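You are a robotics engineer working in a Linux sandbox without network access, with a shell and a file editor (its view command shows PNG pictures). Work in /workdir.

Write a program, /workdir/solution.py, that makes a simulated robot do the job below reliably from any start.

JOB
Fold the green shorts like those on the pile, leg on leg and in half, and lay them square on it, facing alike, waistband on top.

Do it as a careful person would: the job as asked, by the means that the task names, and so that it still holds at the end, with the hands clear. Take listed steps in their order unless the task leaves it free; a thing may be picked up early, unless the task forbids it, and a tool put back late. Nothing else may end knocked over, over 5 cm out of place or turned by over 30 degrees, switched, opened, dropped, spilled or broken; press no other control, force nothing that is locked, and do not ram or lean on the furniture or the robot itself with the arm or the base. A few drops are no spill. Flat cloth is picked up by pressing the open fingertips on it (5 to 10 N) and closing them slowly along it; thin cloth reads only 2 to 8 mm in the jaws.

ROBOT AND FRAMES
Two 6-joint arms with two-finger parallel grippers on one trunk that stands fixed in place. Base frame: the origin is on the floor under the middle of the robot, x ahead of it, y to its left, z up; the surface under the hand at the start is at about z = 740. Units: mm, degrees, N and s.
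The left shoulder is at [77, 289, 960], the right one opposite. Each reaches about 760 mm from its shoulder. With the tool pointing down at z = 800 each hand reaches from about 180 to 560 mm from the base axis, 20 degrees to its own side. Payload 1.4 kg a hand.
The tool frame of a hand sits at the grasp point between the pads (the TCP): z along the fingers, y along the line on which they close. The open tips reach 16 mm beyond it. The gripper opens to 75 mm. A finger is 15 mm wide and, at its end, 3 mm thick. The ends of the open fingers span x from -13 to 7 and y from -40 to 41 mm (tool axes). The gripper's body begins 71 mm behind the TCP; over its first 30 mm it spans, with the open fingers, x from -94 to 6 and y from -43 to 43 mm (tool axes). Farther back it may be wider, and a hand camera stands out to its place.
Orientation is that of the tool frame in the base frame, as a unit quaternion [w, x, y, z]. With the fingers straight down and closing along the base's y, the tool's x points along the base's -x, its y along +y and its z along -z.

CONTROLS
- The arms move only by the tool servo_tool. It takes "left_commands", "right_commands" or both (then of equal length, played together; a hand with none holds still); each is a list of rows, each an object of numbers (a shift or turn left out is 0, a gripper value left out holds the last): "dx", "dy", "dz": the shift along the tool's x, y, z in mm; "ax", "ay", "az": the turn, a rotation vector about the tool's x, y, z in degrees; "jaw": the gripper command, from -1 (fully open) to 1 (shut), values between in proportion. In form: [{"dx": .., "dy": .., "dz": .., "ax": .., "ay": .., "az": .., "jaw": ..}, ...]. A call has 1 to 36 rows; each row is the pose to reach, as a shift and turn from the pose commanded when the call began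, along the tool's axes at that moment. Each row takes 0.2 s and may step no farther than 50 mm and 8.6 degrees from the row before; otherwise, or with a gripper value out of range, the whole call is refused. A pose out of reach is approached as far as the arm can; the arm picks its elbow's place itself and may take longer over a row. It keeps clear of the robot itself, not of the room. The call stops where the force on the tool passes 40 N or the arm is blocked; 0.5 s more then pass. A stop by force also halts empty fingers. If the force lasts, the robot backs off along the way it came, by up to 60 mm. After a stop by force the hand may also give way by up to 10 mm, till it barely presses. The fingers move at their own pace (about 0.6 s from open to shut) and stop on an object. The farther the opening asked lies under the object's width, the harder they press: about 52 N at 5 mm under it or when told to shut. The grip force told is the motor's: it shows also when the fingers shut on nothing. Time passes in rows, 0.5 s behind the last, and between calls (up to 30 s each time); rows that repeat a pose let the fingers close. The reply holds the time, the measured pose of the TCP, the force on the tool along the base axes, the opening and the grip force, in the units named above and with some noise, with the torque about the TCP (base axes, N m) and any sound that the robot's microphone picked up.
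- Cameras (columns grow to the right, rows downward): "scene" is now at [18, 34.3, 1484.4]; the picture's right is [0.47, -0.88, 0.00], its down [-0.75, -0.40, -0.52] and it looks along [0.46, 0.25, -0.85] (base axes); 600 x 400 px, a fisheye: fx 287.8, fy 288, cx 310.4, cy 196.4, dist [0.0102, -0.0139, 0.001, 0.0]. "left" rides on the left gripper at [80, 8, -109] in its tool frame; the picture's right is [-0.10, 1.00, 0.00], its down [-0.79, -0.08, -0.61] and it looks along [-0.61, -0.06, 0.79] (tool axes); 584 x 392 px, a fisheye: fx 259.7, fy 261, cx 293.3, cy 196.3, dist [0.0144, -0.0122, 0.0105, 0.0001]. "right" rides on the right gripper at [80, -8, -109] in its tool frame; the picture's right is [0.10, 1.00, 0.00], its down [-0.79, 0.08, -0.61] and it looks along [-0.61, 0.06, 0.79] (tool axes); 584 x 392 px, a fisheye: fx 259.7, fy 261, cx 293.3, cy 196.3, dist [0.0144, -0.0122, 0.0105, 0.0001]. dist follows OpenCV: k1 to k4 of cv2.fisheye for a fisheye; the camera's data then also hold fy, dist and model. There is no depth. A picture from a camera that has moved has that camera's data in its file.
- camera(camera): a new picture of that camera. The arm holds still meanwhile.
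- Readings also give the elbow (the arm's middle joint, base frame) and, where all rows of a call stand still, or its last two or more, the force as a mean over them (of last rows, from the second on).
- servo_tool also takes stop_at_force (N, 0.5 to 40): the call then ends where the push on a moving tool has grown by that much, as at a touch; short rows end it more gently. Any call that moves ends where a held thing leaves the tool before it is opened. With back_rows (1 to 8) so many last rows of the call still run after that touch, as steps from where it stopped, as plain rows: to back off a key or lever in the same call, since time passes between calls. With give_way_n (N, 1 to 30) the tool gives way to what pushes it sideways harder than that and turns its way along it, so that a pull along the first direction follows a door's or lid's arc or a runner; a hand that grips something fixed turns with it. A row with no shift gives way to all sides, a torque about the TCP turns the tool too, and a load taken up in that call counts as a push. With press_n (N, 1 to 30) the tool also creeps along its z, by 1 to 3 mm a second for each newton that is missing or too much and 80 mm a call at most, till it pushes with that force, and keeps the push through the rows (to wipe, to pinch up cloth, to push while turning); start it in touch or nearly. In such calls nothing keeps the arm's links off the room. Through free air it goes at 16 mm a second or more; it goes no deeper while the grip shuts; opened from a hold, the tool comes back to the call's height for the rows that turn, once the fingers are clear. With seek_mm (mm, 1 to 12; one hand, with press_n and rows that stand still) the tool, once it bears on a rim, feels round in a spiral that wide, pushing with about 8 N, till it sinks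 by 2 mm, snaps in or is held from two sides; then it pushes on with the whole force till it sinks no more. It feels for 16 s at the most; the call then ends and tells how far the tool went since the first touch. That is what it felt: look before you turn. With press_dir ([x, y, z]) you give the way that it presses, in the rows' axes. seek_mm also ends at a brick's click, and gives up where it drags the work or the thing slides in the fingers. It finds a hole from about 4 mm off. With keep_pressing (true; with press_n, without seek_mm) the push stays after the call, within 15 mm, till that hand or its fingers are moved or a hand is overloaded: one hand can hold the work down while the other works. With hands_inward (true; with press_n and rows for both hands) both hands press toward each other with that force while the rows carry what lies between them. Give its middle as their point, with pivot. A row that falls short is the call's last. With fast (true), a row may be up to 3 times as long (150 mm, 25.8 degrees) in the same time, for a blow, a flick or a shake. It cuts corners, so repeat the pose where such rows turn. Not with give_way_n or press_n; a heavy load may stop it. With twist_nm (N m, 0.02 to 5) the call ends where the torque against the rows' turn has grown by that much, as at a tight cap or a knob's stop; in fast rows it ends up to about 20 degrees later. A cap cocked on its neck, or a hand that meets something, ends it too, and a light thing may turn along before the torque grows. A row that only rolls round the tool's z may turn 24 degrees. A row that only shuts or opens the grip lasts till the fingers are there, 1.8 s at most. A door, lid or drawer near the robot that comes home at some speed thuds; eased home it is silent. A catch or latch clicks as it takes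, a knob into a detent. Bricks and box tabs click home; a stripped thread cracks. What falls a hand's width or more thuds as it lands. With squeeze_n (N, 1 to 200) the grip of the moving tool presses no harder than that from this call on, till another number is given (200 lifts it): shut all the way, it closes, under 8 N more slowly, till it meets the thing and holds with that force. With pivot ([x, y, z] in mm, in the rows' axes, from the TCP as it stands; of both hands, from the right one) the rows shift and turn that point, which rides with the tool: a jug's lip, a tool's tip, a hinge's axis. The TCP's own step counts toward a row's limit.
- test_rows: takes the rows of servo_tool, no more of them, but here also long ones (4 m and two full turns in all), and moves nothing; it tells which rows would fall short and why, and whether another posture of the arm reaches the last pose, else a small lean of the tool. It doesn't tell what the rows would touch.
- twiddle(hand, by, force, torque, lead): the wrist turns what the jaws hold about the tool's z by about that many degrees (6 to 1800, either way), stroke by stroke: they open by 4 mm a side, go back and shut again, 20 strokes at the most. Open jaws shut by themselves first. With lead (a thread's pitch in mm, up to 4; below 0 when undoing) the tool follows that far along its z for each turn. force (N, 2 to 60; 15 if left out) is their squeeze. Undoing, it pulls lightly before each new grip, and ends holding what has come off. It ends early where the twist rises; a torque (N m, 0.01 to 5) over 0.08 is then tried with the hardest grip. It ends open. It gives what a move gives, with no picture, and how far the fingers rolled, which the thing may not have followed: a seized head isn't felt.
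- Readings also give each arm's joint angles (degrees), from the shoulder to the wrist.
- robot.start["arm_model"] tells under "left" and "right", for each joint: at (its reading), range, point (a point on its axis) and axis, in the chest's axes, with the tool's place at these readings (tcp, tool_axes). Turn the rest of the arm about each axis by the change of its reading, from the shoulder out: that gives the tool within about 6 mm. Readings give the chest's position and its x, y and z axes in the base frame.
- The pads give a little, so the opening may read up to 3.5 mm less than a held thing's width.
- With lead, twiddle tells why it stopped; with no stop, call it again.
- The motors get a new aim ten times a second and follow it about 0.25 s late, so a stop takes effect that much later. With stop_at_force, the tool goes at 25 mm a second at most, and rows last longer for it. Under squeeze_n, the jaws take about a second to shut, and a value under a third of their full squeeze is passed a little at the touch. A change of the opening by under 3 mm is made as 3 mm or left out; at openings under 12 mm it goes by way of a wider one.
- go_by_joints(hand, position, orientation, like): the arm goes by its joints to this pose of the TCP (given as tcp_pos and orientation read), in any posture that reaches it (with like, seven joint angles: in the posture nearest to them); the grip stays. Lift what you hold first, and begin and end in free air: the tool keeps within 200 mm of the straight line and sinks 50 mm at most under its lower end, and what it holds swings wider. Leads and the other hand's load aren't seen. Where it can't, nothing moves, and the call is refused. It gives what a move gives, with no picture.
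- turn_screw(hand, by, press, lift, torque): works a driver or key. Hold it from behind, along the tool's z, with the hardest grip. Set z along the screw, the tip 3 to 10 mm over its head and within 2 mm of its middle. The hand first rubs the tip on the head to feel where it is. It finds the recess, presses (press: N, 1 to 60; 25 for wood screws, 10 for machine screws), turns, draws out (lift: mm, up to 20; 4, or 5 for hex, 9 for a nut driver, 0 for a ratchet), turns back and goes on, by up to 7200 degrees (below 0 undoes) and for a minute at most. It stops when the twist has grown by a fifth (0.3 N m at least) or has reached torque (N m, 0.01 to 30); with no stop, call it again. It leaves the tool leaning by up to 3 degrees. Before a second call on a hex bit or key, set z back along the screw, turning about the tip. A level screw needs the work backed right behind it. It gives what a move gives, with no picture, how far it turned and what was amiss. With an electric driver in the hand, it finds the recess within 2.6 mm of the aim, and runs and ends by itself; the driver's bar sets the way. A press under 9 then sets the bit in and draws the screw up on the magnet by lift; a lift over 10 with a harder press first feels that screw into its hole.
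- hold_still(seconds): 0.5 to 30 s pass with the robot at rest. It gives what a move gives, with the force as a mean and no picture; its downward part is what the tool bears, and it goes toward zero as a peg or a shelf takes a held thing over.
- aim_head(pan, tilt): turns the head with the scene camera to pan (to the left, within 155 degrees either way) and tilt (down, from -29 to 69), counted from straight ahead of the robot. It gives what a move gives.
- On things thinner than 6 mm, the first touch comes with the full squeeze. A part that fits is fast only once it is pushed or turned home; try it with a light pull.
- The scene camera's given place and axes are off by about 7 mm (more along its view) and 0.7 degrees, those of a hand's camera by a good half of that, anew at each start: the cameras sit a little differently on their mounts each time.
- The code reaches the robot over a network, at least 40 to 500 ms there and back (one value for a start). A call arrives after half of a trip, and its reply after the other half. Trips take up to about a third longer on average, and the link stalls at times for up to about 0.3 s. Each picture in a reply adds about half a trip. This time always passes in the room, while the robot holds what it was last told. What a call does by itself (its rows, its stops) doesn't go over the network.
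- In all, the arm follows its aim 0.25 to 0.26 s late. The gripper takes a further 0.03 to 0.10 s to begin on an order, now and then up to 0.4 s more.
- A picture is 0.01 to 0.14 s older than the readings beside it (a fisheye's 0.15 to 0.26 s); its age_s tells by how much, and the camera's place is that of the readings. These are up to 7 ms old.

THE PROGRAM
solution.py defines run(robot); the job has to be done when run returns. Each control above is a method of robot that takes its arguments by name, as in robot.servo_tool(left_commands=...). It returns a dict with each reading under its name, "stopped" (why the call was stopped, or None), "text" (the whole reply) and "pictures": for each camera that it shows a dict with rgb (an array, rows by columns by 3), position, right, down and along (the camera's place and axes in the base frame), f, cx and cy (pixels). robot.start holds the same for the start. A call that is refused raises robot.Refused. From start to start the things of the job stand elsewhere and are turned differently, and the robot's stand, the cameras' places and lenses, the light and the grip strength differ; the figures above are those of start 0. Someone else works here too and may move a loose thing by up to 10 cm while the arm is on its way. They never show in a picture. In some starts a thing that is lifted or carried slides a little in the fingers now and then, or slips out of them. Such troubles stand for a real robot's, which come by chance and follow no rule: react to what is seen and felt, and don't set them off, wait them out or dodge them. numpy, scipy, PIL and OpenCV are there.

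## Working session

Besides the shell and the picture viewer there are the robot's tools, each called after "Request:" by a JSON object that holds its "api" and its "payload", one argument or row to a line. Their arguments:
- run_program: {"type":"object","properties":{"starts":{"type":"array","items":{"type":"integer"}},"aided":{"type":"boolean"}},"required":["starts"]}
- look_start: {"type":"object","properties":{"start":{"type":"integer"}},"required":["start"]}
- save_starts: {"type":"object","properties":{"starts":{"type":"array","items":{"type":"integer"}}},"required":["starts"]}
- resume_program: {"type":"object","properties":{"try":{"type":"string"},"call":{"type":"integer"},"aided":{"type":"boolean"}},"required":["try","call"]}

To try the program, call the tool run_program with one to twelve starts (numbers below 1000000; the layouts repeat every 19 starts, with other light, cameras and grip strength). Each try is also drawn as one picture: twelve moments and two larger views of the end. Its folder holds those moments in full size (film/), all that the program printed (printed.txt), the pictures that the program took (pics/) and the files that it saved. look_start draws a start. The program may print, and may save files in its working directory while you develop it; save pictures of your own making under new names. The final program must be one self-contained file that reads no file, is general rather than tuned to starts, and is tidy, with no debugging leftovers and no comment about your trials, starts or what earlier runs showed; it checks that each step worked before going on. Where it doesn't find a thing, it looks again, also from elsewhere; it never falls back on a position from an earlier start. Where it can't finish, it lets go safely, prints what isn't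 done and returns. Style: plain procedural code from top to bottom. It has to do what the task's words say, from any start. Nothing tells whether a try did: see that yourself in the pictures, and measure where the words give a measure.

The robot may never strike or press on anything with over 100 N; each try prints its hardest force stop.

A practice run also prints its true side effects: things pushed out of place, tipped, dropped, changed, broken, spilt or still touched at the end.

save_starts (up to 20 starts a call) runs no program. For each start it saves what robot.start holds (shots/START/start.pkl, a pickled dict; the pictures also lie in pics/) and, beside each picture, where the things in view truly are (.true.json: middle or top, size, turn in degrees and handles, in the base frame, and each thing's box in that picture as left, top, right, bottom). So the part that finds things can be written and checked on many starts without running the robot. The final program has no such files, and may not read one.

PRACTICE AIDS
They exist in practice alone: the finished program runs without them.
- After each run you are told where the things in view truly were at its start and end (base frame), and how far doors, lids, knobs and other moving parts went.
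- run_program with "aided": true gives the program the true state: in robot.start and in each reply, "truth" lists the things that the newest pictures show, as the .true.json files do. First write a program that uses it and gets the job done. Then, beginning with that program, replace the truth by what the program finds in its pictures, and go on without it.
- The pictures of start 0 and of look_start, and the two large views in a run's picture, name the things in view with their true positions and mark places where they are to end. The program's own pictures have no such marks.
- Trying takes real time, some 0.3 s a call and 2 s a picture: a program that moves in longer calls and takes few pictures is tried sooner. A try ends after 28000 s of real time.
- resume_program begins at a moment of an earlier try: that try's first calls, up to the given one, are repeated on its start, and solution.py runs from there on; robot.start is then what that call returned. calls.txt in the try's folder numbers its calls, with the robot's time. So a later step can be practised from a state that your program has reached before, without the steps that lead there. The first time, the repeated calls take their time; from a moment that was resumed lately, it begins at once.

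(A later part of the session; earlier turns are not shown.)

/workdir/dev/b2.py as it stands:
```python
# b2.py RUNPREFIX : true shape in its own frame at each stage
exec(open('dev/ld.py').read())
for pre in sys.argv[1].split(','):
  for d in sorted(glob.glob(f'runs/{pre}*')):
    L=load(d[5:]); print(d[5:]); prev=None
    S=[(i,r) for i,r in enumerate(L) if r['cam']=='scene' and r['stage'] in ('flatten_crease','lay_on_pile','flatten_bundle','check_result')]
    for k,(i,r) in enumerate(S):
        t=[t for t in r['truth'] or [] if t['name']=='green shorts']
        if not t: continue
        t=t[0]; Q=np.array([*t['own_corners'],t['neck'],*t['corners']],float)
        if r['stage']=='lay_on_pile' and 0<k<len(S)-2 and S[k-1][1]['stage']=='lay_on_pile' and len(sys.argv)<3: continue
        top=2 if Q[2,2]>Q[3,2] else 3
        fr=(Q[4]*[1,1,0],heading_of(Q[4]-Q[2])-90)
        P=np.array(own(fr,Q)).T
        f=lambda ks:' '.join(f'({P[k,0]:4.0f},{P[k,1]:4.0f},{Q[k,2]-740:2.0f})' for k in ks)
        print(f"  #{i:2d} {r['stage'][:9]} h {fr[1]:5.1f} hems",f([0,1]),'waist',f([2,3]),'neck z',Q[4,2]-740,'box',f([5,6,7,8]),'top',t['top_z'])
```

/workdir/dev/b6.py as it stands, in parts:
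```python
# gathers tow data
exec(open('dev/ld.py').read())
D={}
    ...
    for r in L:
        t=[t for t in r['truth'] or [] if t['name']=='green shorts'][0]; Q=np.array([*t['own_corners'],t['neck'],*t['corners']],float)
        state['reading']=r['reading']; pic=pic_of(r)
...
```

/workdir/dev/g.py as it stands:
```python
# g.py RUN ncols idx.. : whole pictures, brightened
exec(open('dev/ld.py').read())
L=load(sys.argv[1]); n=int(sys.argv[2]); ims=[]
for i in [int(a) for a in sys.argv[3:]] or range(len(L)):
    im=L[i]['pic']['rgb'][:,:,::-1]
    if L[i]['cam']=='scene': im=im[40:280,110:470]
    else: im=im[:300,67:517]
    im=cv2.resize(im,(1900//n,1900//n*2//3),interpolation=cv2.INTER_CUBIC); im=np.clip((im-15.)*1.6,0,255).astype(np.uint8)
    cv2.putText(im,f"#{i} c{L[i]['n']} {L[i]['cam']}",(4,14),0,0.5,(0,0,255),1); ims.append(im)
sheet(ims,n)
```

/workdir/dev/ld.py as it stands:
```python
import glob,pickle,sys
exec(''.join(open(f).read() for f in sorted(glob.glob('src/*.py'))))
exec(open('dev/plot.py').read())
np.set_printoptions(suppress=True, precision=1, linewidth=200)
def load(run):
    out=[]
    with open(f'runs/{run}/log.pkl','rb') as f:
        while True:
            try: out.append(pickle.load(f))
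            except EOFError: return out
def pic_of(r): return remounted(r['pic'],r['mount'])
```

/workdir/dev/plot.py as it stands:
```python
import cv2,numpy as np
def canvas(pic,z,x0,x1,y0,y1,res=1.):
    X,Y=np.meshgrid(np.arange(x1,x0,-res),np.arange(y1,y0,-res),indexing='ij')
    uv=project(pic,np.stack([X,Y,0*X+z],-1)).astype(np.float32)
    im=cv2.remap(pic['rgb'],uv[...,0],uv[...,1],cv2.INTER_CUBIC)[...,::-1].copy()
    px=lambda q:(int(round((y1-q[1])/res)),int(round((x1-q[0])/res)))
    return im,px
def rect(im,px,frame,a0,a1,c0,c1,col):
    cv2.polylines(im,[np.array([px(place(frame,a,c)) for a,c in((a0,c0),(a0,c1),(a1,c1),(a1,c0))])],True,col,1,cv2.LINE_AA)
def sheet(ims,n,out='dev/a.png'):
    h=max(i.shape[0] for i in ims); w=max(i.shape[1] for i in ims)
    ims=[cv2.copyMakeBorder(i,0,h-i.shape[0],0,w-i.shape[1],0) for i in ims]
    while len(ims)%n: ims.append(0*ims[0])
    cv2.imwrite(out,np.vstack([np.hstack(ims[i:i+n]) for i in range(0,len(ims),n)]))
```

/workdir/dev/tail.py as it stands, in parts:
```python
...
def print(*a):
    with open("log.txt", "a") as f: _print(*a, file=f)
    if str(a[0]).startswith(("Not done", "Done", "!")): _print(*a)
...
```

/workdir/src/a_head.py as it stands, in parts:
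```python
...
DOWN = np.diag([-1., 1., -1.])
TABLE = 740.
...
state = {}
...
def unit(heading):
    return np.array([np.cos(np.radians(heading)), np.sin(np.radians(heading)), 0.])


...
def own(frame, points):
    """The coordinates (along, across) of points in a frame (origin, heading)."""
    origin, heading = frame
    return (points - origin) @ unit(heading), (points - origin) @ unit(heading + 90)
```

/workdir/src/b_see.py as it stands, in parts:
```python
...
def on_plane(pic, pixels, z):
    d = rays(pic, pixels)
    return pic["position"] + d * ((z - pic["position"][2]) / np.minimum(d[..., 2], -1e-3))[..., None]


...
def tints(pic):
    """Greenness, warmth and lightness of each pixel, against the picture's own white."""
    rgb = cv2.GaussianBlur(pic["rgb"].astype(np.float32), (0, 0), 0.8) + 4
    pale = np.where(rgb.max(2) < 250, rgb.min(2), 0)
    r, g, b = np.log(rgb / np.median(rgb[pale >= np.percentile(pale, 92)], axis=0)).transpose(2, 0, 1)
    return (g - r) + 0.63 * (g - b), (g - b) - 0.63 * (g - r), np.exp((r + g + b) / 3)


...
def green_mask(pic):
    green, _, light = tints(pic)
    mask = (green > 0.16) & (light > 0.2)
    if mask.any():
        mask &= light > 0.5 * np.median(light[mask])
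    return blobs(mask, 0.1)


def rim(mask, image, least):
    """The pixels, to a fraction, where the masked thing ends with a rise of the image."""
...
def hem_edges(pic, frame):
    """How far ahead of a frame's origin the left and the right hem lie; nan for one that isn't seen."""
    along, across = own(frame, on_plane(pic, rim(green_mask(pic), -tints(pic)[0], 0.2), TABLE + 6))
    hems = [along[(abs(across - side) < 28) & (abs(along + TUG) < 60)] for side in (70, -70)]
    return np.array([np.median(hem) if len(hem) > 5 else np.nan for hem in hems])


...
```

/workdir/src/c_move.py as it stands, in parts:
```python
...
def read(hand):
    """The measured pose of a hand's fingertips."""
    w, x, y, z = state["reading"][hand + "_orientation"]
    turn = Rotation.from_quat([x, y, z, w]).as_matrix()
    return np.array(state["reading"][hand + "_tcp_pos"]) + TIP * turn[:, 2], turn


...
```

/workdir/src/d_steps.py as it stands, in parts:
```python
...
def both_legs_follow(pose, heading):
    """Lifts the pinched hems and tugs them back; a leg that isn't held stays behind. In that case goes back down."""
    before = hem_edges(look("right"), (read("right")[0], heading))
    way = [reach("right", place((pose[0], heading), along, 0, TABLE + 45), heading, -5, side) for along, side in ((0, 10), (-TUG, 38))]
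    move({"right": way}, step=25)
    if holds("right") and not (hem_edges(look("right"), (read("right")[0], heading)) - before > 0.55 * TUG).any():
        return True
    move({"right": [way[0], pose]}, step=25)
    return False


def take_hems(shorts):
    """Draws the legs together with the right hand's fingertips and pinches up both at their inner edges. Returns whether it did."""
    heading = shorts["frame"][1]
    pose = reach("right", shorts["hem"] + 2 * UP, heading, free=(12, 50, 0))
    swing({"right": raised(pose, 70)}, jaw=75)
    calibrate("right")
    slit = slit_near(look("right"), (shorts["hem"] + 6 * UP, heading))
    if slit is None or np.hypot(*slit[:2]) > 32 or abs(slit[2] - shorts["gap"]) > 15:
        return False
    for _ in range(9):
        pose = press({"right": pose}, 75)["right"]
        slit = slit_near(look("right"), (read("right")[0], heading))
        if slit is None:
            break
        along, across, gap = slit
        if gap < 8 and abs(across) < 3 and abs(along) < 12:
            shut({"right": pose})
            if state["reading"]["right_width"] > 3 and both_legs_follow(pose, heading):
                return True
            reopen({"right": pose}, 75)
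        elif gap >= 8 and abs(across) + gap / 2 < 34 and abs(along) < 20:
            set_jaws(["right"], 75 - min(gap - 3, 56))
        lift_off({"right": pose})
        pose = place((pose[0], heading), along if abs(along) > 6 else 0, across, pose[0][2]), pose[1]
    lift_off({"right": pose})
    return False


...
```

View /workdir/dev/a.png

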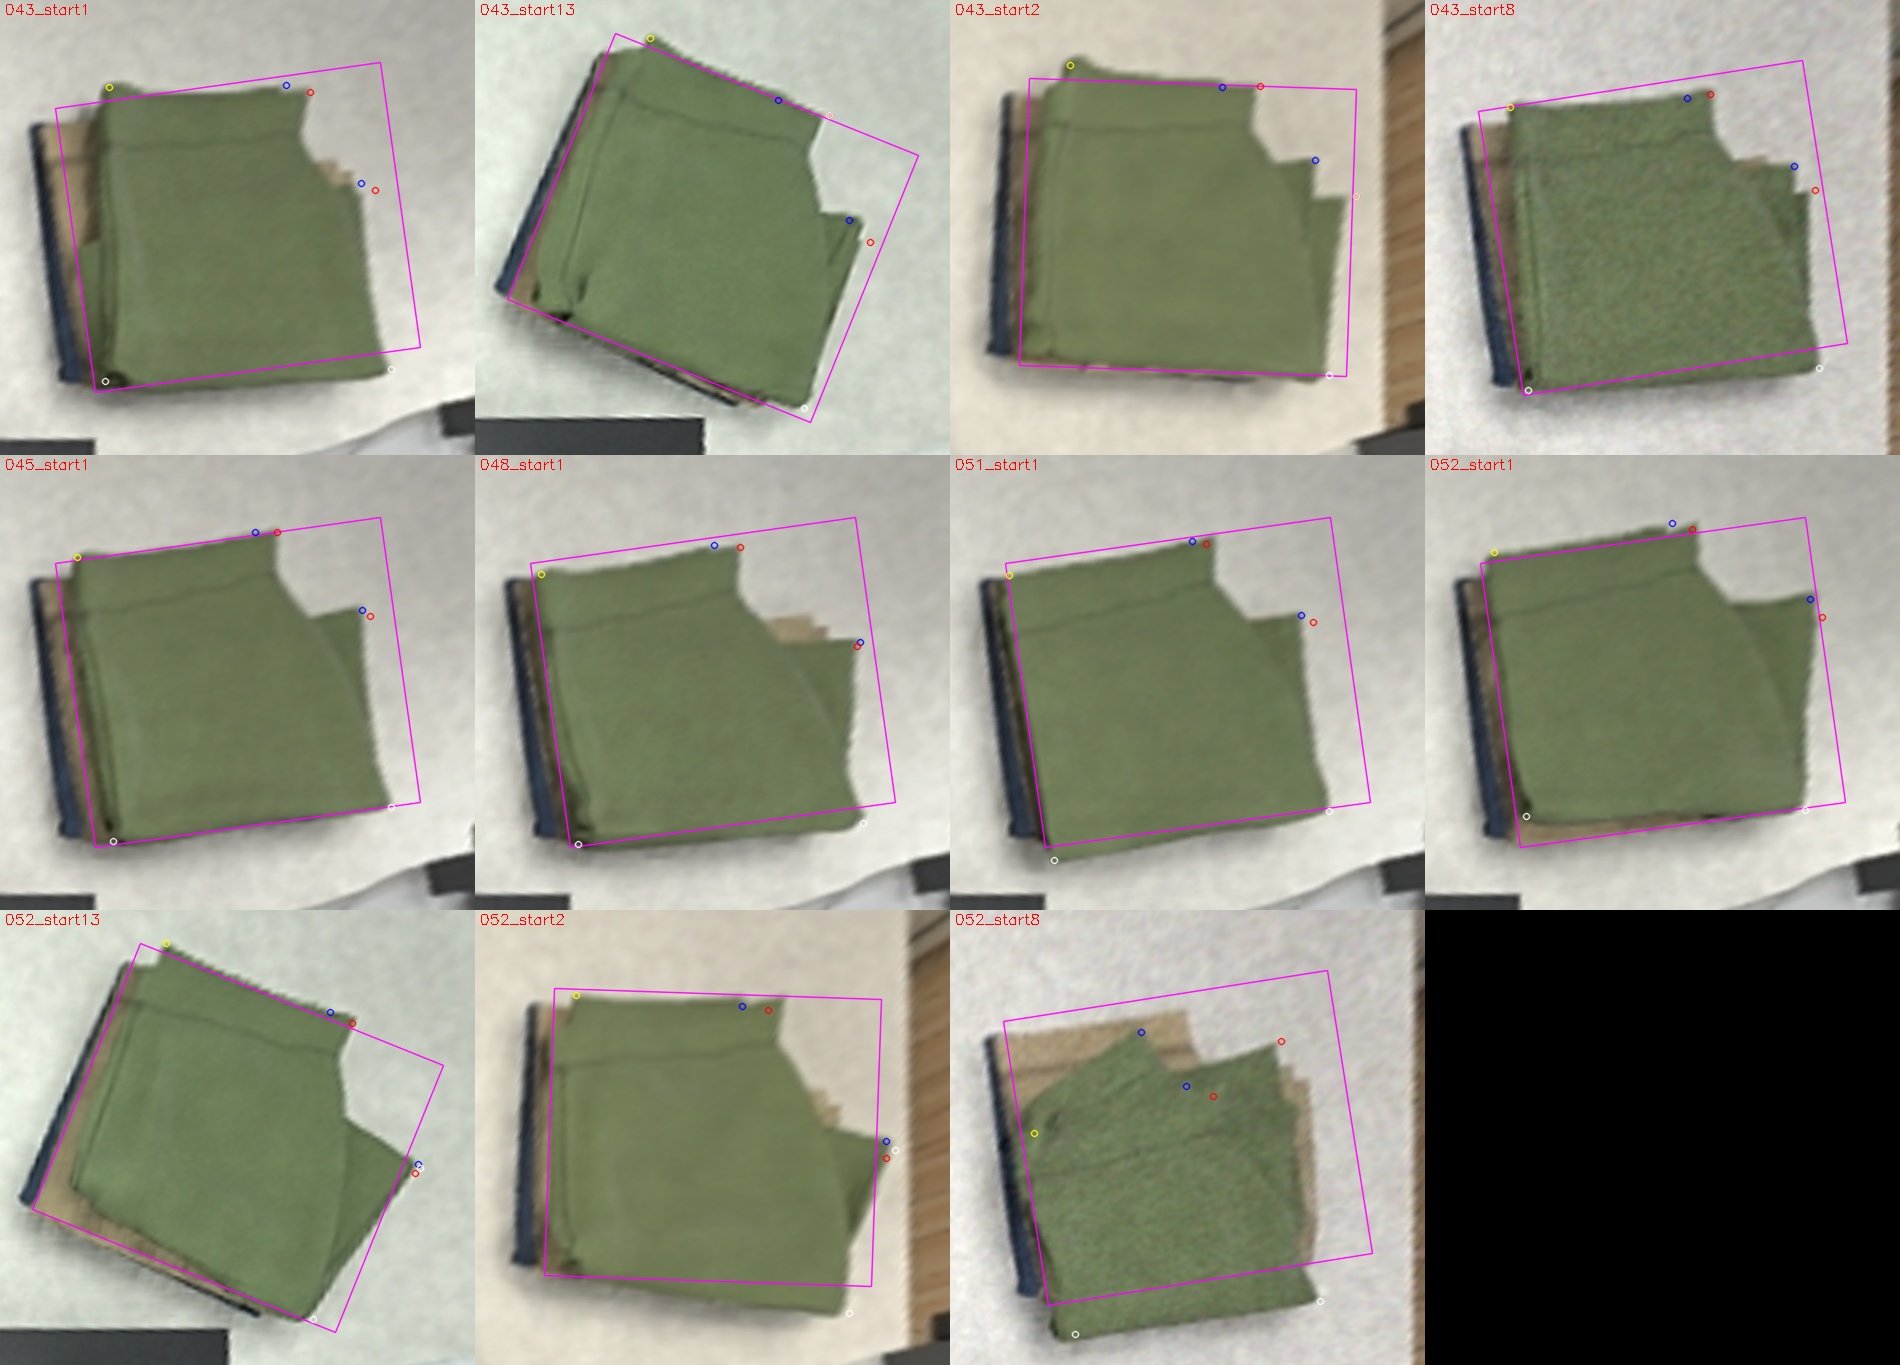

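```bash
cd /workdir && python3 dev/g.py 084_start10 4 6 9 10 11 12 13 14 15 16 17 18
```

```text
(no output)
```

View /workdir/dev/a.png

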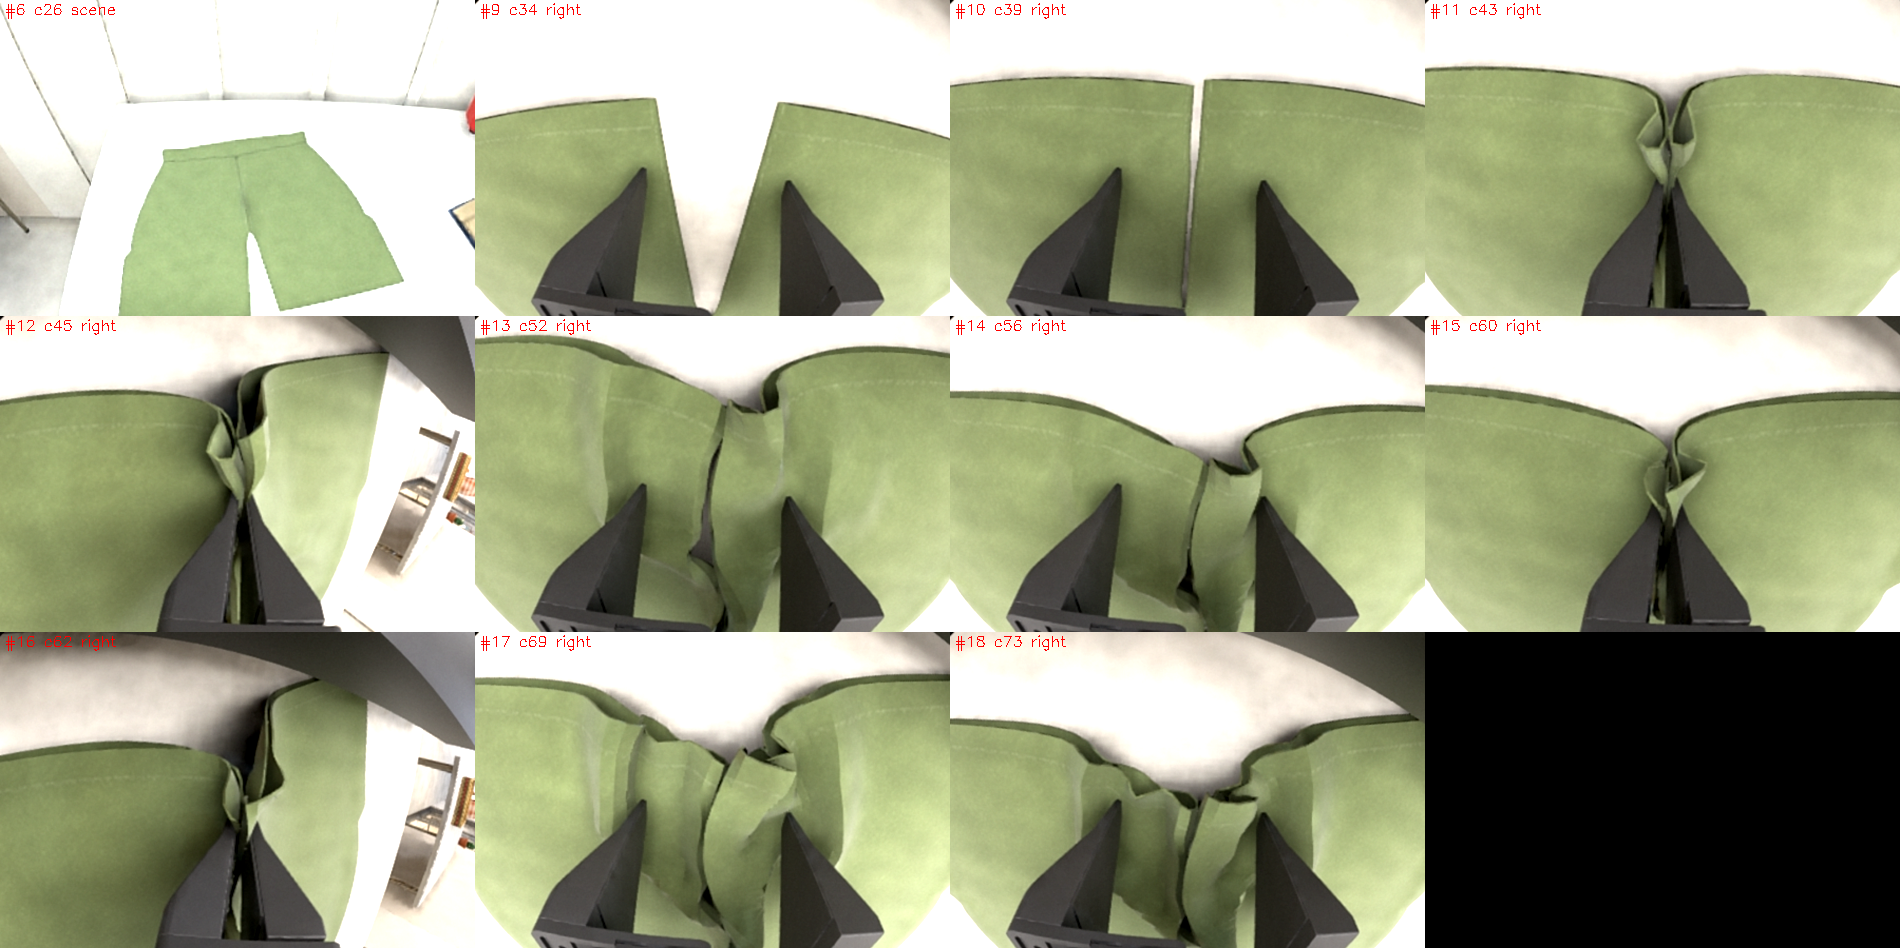

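```bash
cd /workdir && cat > dev/b9.py <<'EOF'
exec(open('dev/ld.py').read())
def edges2(pic, frame):
    along, across = own(frame, on_plane(pic, rim(green_mask(pic), -tints(pic)[0], 0.2), TABLE + 6))
    hems = [along[(abs(across - side) < 28) & (abs(along + 90) < 110)] for side in (70, -70)]
    return np.array([np.percentile(hem,10) if len(hem) > 5 else np.nan for hem in hems])
ims=[]
for f in sorted(glob.glob('runs/0[6-9]*/log.pkl')):
    d=f[5:-8]
    if 'hem_edges' not in open(f[:-3]+'txt').read(): continue
    L=load(d); hd=None
    for p,q in zip(L,L[1:]):
        if p['cam']==q['cam']=='right' and max(p['reading']['right_width'],q['reading']['right_width'])<12:
            out=[]
            for r in (p,q):
                state['reading']=r['reading']; tip,R=read('right')
                if r is p: hd=Rotation.from_matrix(R@DOWN).as_euler('ZYX',degrees=True)[0]
                out.append((hem_edges(pic_of(r),(tip,hd)),edges2(pic_of(r),(tip,hd)),tip))
            T=[[t for t in r['truth'] or [] if t['name']=='green shorts'] for r in (p,q)]
            mv=(np.array(T[1][0]['own_corners'])-T[0][0]['own_corners'])[:2]@unit(hd) if all(T) else None
            print(d,p['n'],'w',p['reading']['right_width'],q['reading']['right_width'],'tip',round((out[1][2]-out[0][2])@unit(hd)),'true',mv,'old',out[1][0]-out[0][0],'new',out[0][1],out[1][1]-out[0][1])
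            ims.append(cv2.resize(q['pic']['rgb'][:260,100:490,::-1],(270,180))); cv2.putText(ims[-1],d,(4,14),0,0.5,(0,0,255),1)
sheet(ims,7)
EOF
python3 dev/b9.py
```

```text
084_start1 52 w 4.0 4.0 tip -33 true [-23.8 -32.7] old [4.1 2.2] new [-56.1 -70.5] [4.4 3.3]
084_start10 43 w 3.5 3.5 tip -31 true [-33.4 -35. ] old [40.7 -4. ] new [-73.8 -59.8] [-1.8 -4.2]
084_start10 60 w 4.4 4.4 tip -30 true [-25.2 -15.8] old [33.5  3.9] new [-76.9 -56.3] [6.4 5.3]
084_start6 41 w 3.6 3.6 tip -31 true [-32.3 -35.6] old [-0.2 -2.8] new [-69.  -57.7] [ 0.1 -2.7]
084_start9 49 w 3.8 3.5 tip -30 true [-22.2 -32.6] old [ 2.3 -0.7] new [-74.9 -58.5] [ 3.  -0.1]
```

View /workdir/dev/a.png

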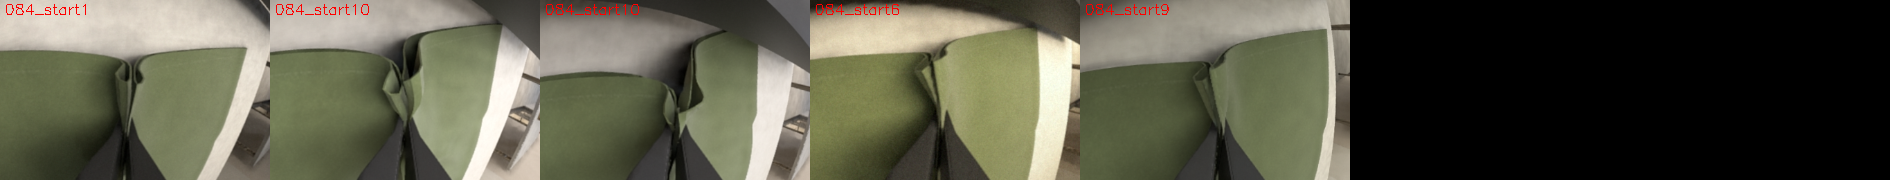

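```bash
cd /workdir && sed -i "/if 'hem_edges' not in/d" dev/b9.py && python3 dev/b9.py | cut -c1-170
```

```text
060_start1 58 w 4.5 4.5 tip 2 true [14.  18.2] old [39.8  nan] new [-45.2   nan] [37.8  nan]
060_start1 60 w 4.5 4.5 tip 22 true [  1. -24.] old [-16.5   nan] new [-7.9  nan] [-88.3   nan]
061_start13 23 w 1.3 1.1 tip -11 true [  0.  -12.8] old [15.8 -3.8] new [-64.3 -48.3] [16.6 -4.1]
062_start13 26 w 3.6 3.6 tip -14 true [-29.7 -35. ] old [  2.3 -12. ] new [-74.2 -54.8] [ -3.1 -14.4]
069_start13 23 w 5.3 5.1 tip -10 true [-12.4  -6.9] old [3.9 3. ] new [-66.4 -52.5] [4.4 2.8]
069_start3 41 w 3.5 3.5 tip -52 true [-53.2 -53.9] old [ 0.8 -2.1] new [-64.7 -61.5] [ 2.7 -2.3]
069_start4 37 w 3.4 3.4 tip -55 true [-49.  -57.8] old [ 5.9 -0.4] new [-57.7 -69.4] [5.4 0.4]
069_start6 30 w 5.5 5.3 tip -13 true [-18.1 -15.9] old [ 1.9 -1.6] new [-70.6 -51.9] [-0.2 -2.1]
069_start7 19 w 7.3 7.0 tip -106 true [-112.9 -106.2] old [14.3 -2.6] new [-62.8 -62. ] [-5.4 -2.4]
069_start8 32 w 3.6 3.6 tip -81 true [-78.  -77.2] old [5.1 1.1] new [-59.4 -58.5] [-2.3  2.4]
072_start2 35 w 3.9 3.9 tip -23 true [-24.4 -28.2] old [ 3.7 -3.7] new [-86.6 -55.2] [ 3.5 -4.1]
077_start13 43 w 6.7 6.7 tip -46 true [-41.5 -52.7] old [ 5.5 -9. ] new [-68.9 -67.8] [ 3.9 -9.5]
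077_start2 39 w 3.6 3.6 tip -40 true [-28.8 -40.6] old [ 7.1 -0.4] new [-74.6 -58.5] [ 8.5 -0.3]
084_start1 52 w 4.0 4.0 tip -33 true [-23.8 -32.7] old [4.1 2.2] new [-56.1 -70.5] [4.4 3.3]
084_start10 43 w 3.5 3.5 tip -31 true [-33.4 -35. ] old [40.7 -4. ] new [-73.8 -59.8] [-1.8 -4.2]
084_start10 60 w 4.4 4.4 tip -30 true [-25.2 -15.8] old [33.5  3.9] new [-76.9 -56.3] [6.4 5.3]
084_start6 41 w 3.6 3.6 tip -31 true [-32.3 -35.6] old [-0.2 -2.8] new [-69.  -57.7] [ 0.1 -2.7]
084_start9 49 w 3.8 3.5 tip -30 true [-22.2 -32.6] old [ 2.3 -0.7] new [-74.9 -58.5] [ 3.  -0.1]
```

View /workdir/dev/a.png

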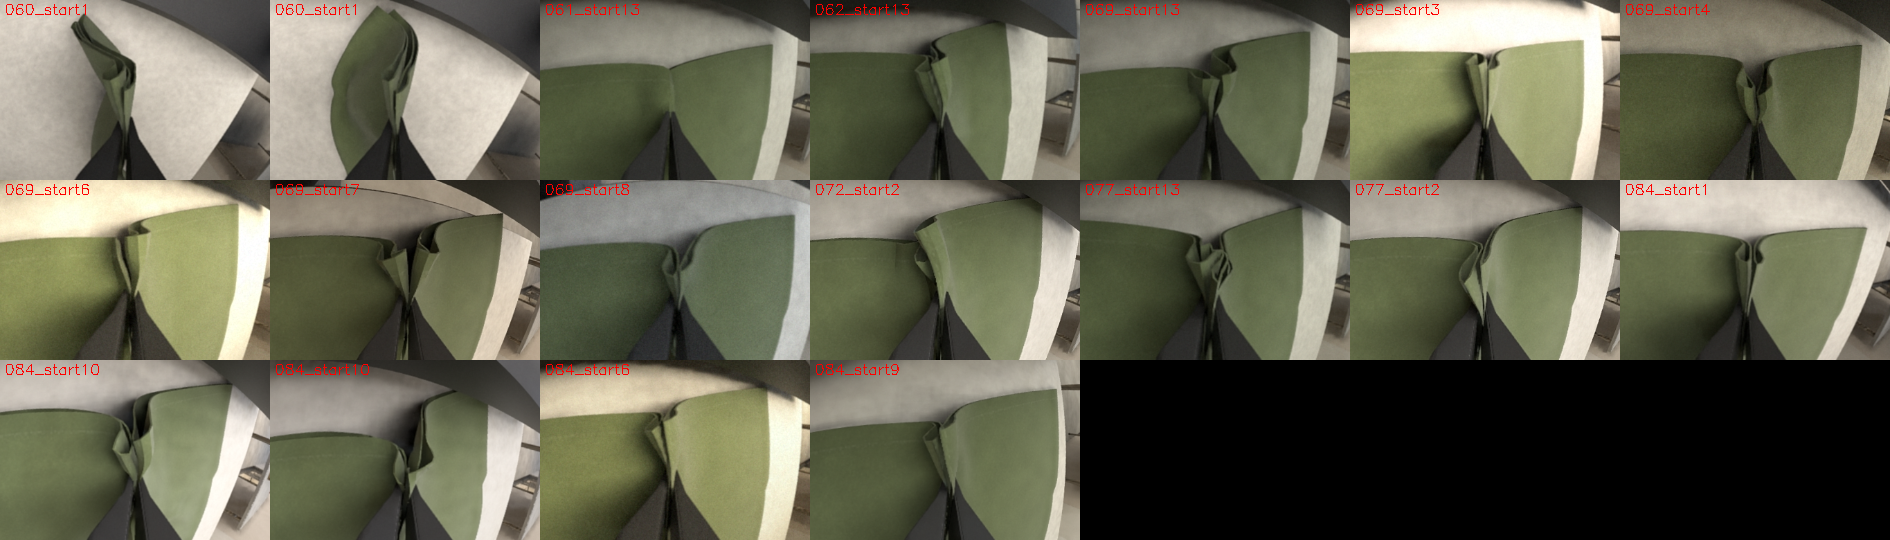

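```bash
cd /workdir && sed -n 104,111p runs/084_start6/log.txt | cut -c1-420; sed -n 118,124p runs/084_start1/log.txt | cut -c1-200; grep -E "^ *7[0-3]" runs/084_start6/calls.txt | cut -c1-300; cat runs/084_start6/printed.txt | head; grep -l "stopped in row.*force" runs/08*/log.txt runs/07*/log.txt
```

```text
      leg_on_leg_in {'frame': [[694.4, 334.3, 0.0], 0.0], 'length': 472.0, 'width': 322.1}
  69 servo t=138.7 [5s] L [672 325 817] [ 0 32  0] F=[-6  1  1] M=-0.00 w=16.3 g=0  
  70 servo t=146.9 [37s] L [566 324 742] [0 6 0] F=[ 0 -1 13] M=-0.00 w=16.0 g=0  
  71 servo t=154.9 [41s] L [370 310 784] [ 0 -1  0] F=[ 3  0 -2] M=0.03 w=16.0 g=0  
  72 servo t=156.8 [6s] L [329 294 744] [0 1 0] F=[0 0 2] M=-0.00 w=16.0 g=0 stopped in row 6 (left hand): the force on the tool passed its limit at 40 N (the readings are from after the stop); the commanded pose is now the measured one TEXT stops so far: 1, the hardest at 40 N stopped in row 6 (left hand): the force on the tool passed its limit at 40 N (the readings are from after the stop); the commanded pose is no
  73 servo t=158.3 [7s] L [325 294 809] [0 0 0] F=[-1  0  0] M=0.03 w=16.0 g=0  TEXT stops so far: 1, the hardest at 40 N
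  74 servo t=162.4 [4s] L [ 91 589 999] [75  1  0] F=[ 0 -2 -1] M=-0.01 w=75.0 g=0  TEXT stops so far: 1, the hardest at 40 N
  75 look#16 scene
      leg_on_leg_in {'frame': [[700.3, 334.4, 0.0], 0.5], 'length': 466.6, 'width': 303.8}
  82 servo t=145.5 [5s] L [629 326 817] [ 0 22  0] F=[-6  0  0] M=-0.02 w=15.7 g=0  
  83 servo t=153.3 [35s] L [500 320 782] [ 1 -1  0] F=[5 0 0] M=0.01 w=15.7 g=0  
  84 servo t=161.2 [40s] L [282 280 743] [ 0 -1  0] F=[ 0  1 13] M=-0.01 w=15.7 g=0  
  85 servo t=162.4 [10s] L [273 281 784] [ 0 -3  0] F=[ 0  0 -1] M=0.00 w=15.7 g=0  
  86 servo t=166.2 [6s] L [  91  591 1001] [75  0  0] F=[ 0  0 -1] M=-0.00 w=75.0 g=0  
  87 look#17 scene
70 146.9 s servo_tool
71 154.9 s servo_tool
72 156.8 s servo_tool
73 158.3 s servo_tool
runs/084_start6/log.txt
```

```bash
cd /workdir && for d in 043_start1 043_start13 043_start2 043_start8 045_start1 048_start1 051_start1 052_start1 052_start13 052_start2 052_start8 084_start1 084_start6 084_start9; do echo $d $(grep -B9 "===== lay_on_pile" runs/$d/log.txt | grep " | R" | tail -3 | grep -o "w=[0-9.]*" | tr '\n' ' ') $(grep -c "left the tool" runs/$d/log.txt); done; python3 dev/b2.py 043,045,048,051,052 | grep -A1 -E "^0|flatten_c" | cut -c1-110 | head -60
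```

```text
043_start1 w=7.5 w=7.5 w=7.2 w=7.0 w=7.2 w=6.9 0
043_start13 w=4.8 w=8.0 w=4.6 w=8.0 w=4.6 w=8.0 0
043_start2 w=5.5 w=9.0 w=5.3 w=8.0 w=5.3 w=8.1 0
043_start8 w=6.0 w=8.8 w=5.6 w=6.8 w=5.6 w=6.8 0
045_start1 w=10.3 w=7.2 w=10.0 w=6.9 w=9.9 w=6.9 0
048_start1 w=6.6 w=8.2 w=6.2 w=7.4 w=6.2 w=7.3 0
051_start1 w=9.9 w=7.3 w=8.2 w=7.0 w=8.2 w=7.0 0
052_start1 w=8.8 w=8.8 w=7.7 w=7.8 w=7.7 w=7.6 0
052_start13 w=6.7 w=8.6 w=6.3 w=6.7 w=6.3 w=6.7 0
052_start2 w=7.9 w=6.7 w=6.3 w=6.3 w=6.4 w=6.2 0
052_start8 w=6.4 w=5.6 w=6.4 w=4.8 w=6.4 w=4.8 0
084_start1 w=7.4 w=6.8 w=7.2 w=6.6 w=6.9 w=6.5 1
084_start6 w=8.7 w=5.1 w=8.2 w=4.4 w=8.2 w=4.4 1
084_start9 w=7.7 w=8.4 w=7.0 w=8.0 w=7.0 w=8.0 0
043_start1
  #14 lay_on_pi h  13.7 hems ( -96,-250,14) (-107,-271, 2) waist (  -0,-190,25) (  -2,-178, 7) neck z 18.0 box
--
043_start13
  #13 lay_on_pi h  13.1 hems ( -93,-248,17) (-115,-284, 2) waist (  -0,-185,13) ( -16,-141, 1) neck z 8.0 box 
--
043_start2
  #13 lay_on_pi h  14.8 hems ( -73,-250,12) (-118,-299, 2) waist (  -0,-184,22) ( -11,-153, 1) neck z 21.0 box
--
043_start8
  #13 lay_on_pi h  15.6 hems ( -84,-275,14) (-117,-299, 2) waist (  -0,-193,19) ( -15,-180, 2) neck z 9.0 box 
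--
045_start1
  # 4 lay_on_pi h  16.7 hems ( -96,-276, 8) (-114,-287, 2) waist (   0,-191,26) (  -7,-182, 6) neck z 15.0 box
--
048_start1
  # 4 lay_on_pi h  21.4 hems (-117,-306,15) (-131,-314, 2) waist (  -0,-194,24) (   3,-173, 8) neck z 19.0 box
--
051_start1
  # 1 flatten_c h   5.0 hems (-479,-281, 1) (-481,-296, 5) waist (  -0,-194,27) (   1,-184, 8) neck z 11.0 box
  # 2 flatten_c h   5.0 hems (-479,-281, 1) (-481,-296, 5) waist (  -0,-194,27) (   1,-184, 8) neck z 11.0 box
  # 5 lay_on_pi h  17.6 hems ( -98,-283,16) (-112,-300, 3) waist (   0,-192,28) (  -3,-185, 8) neck z 14.0 box
--
052_start1
  #11 flatten_c h   7.0 hems (-484,-271, 1) (-480,-291,12) waist (   0,-187,24) (  -6,-184, 3) neck z 7.0 box 
  #12 flatten_c h   7.0 hems (-484,-271, 1) (-480,-291,12) waist (   0,-187,24) (  -6,-184, 3) neck z 7.0 box 
  #15 lay_on_pi h  21.1 hems ( -86,-306,14) (-135,-323, 2) waist (  -0,-189,30) (   5,-175, 5) neck z 17.0 box
--
052_start13
  #10 flatten_c h   6.8 hems (-478,-269, 1) (-470,-284, 9) waist (   0,-193,24) (  -0,-180, 4) neck z 7.0 box 
  #11 flatten_c h   6.8 hems (-478,-269, 1) (-470,-284, 9) waist (   0,-193,24) (  -0,-180, 4) neck z 7.0 box 
  #14 lay_on_pi h  21.2 hems (-124,-314,19) (-140,-329, 1) waist (  -0,-188,30) (  -6,-171, 2) neck z 10.0 box
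--
052_start2
  #10 flatten_c h   9.1 hems (-480,-239, 1) (-480,-273,13) waist (  -0,-195,18) (  -6,-178, 2) neck z 8.0 box 
  #11 flatten_c h   9.1 hems (-480,-239, 1) (-480,-273,13) waist (  -0,-195,18) (  -6,-178, 2) neck z 8.0 box 
  #14 lay_on_pi h  23.4 hems (-127,-319,23) (-153,-339, 1) waist (   0,-176,46) (   0,-168, 2) neck z 10.0 box
--
052_start8
  #10 flatten_c h   7.3 hems (-378, -77, 1) (-482,-277, 2) waist (  -0,-196,13) (  53,-163, 9) neck z 18.0 box
  #11 flatten_c h   7.3 hems (-378, -77, 1) (-482,-277, 2) waist (  -0,-196,13) (  53,-163, 9) neck z 18.0 box
  #14 lay_on_pi h  14.8 hems (  -2,-177, 7) (  -1,-287, 2) waist (   0,-188,25) (  67,-135,10) neck z 29.0 box
```

```bash
cd /workdir && ls runs/084_start1/film | tail -5; python3 -c "
import cv2,glob,numpy as np
ims=[]
for s in (1,9):
    fs=sorted(glob.glob(f'runs/084_start{s}/film/*'))
    print(fs[-3:])
    ims.append(np.hstack([cv2.resize(cv2.imread(f),(950,633)) for f in fs[-2:]]))
cv2.imwrite('dev/a.png',np.vstack(ims))"
```

```text
07_215s.png
08_224s.png
09_231s.png
10_270s.png
11_270s.png
['runs/084_start1/film/09_231s.png', 'runs/084_start1/film/10_270s.png', 'runs/084_start1/film/11_270s.png']
['runs/084_start9/film/09_234s.png', 'runs/084_start9/film/10_260s.png', 'runs/084_start9/film/11_273s.png']
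```

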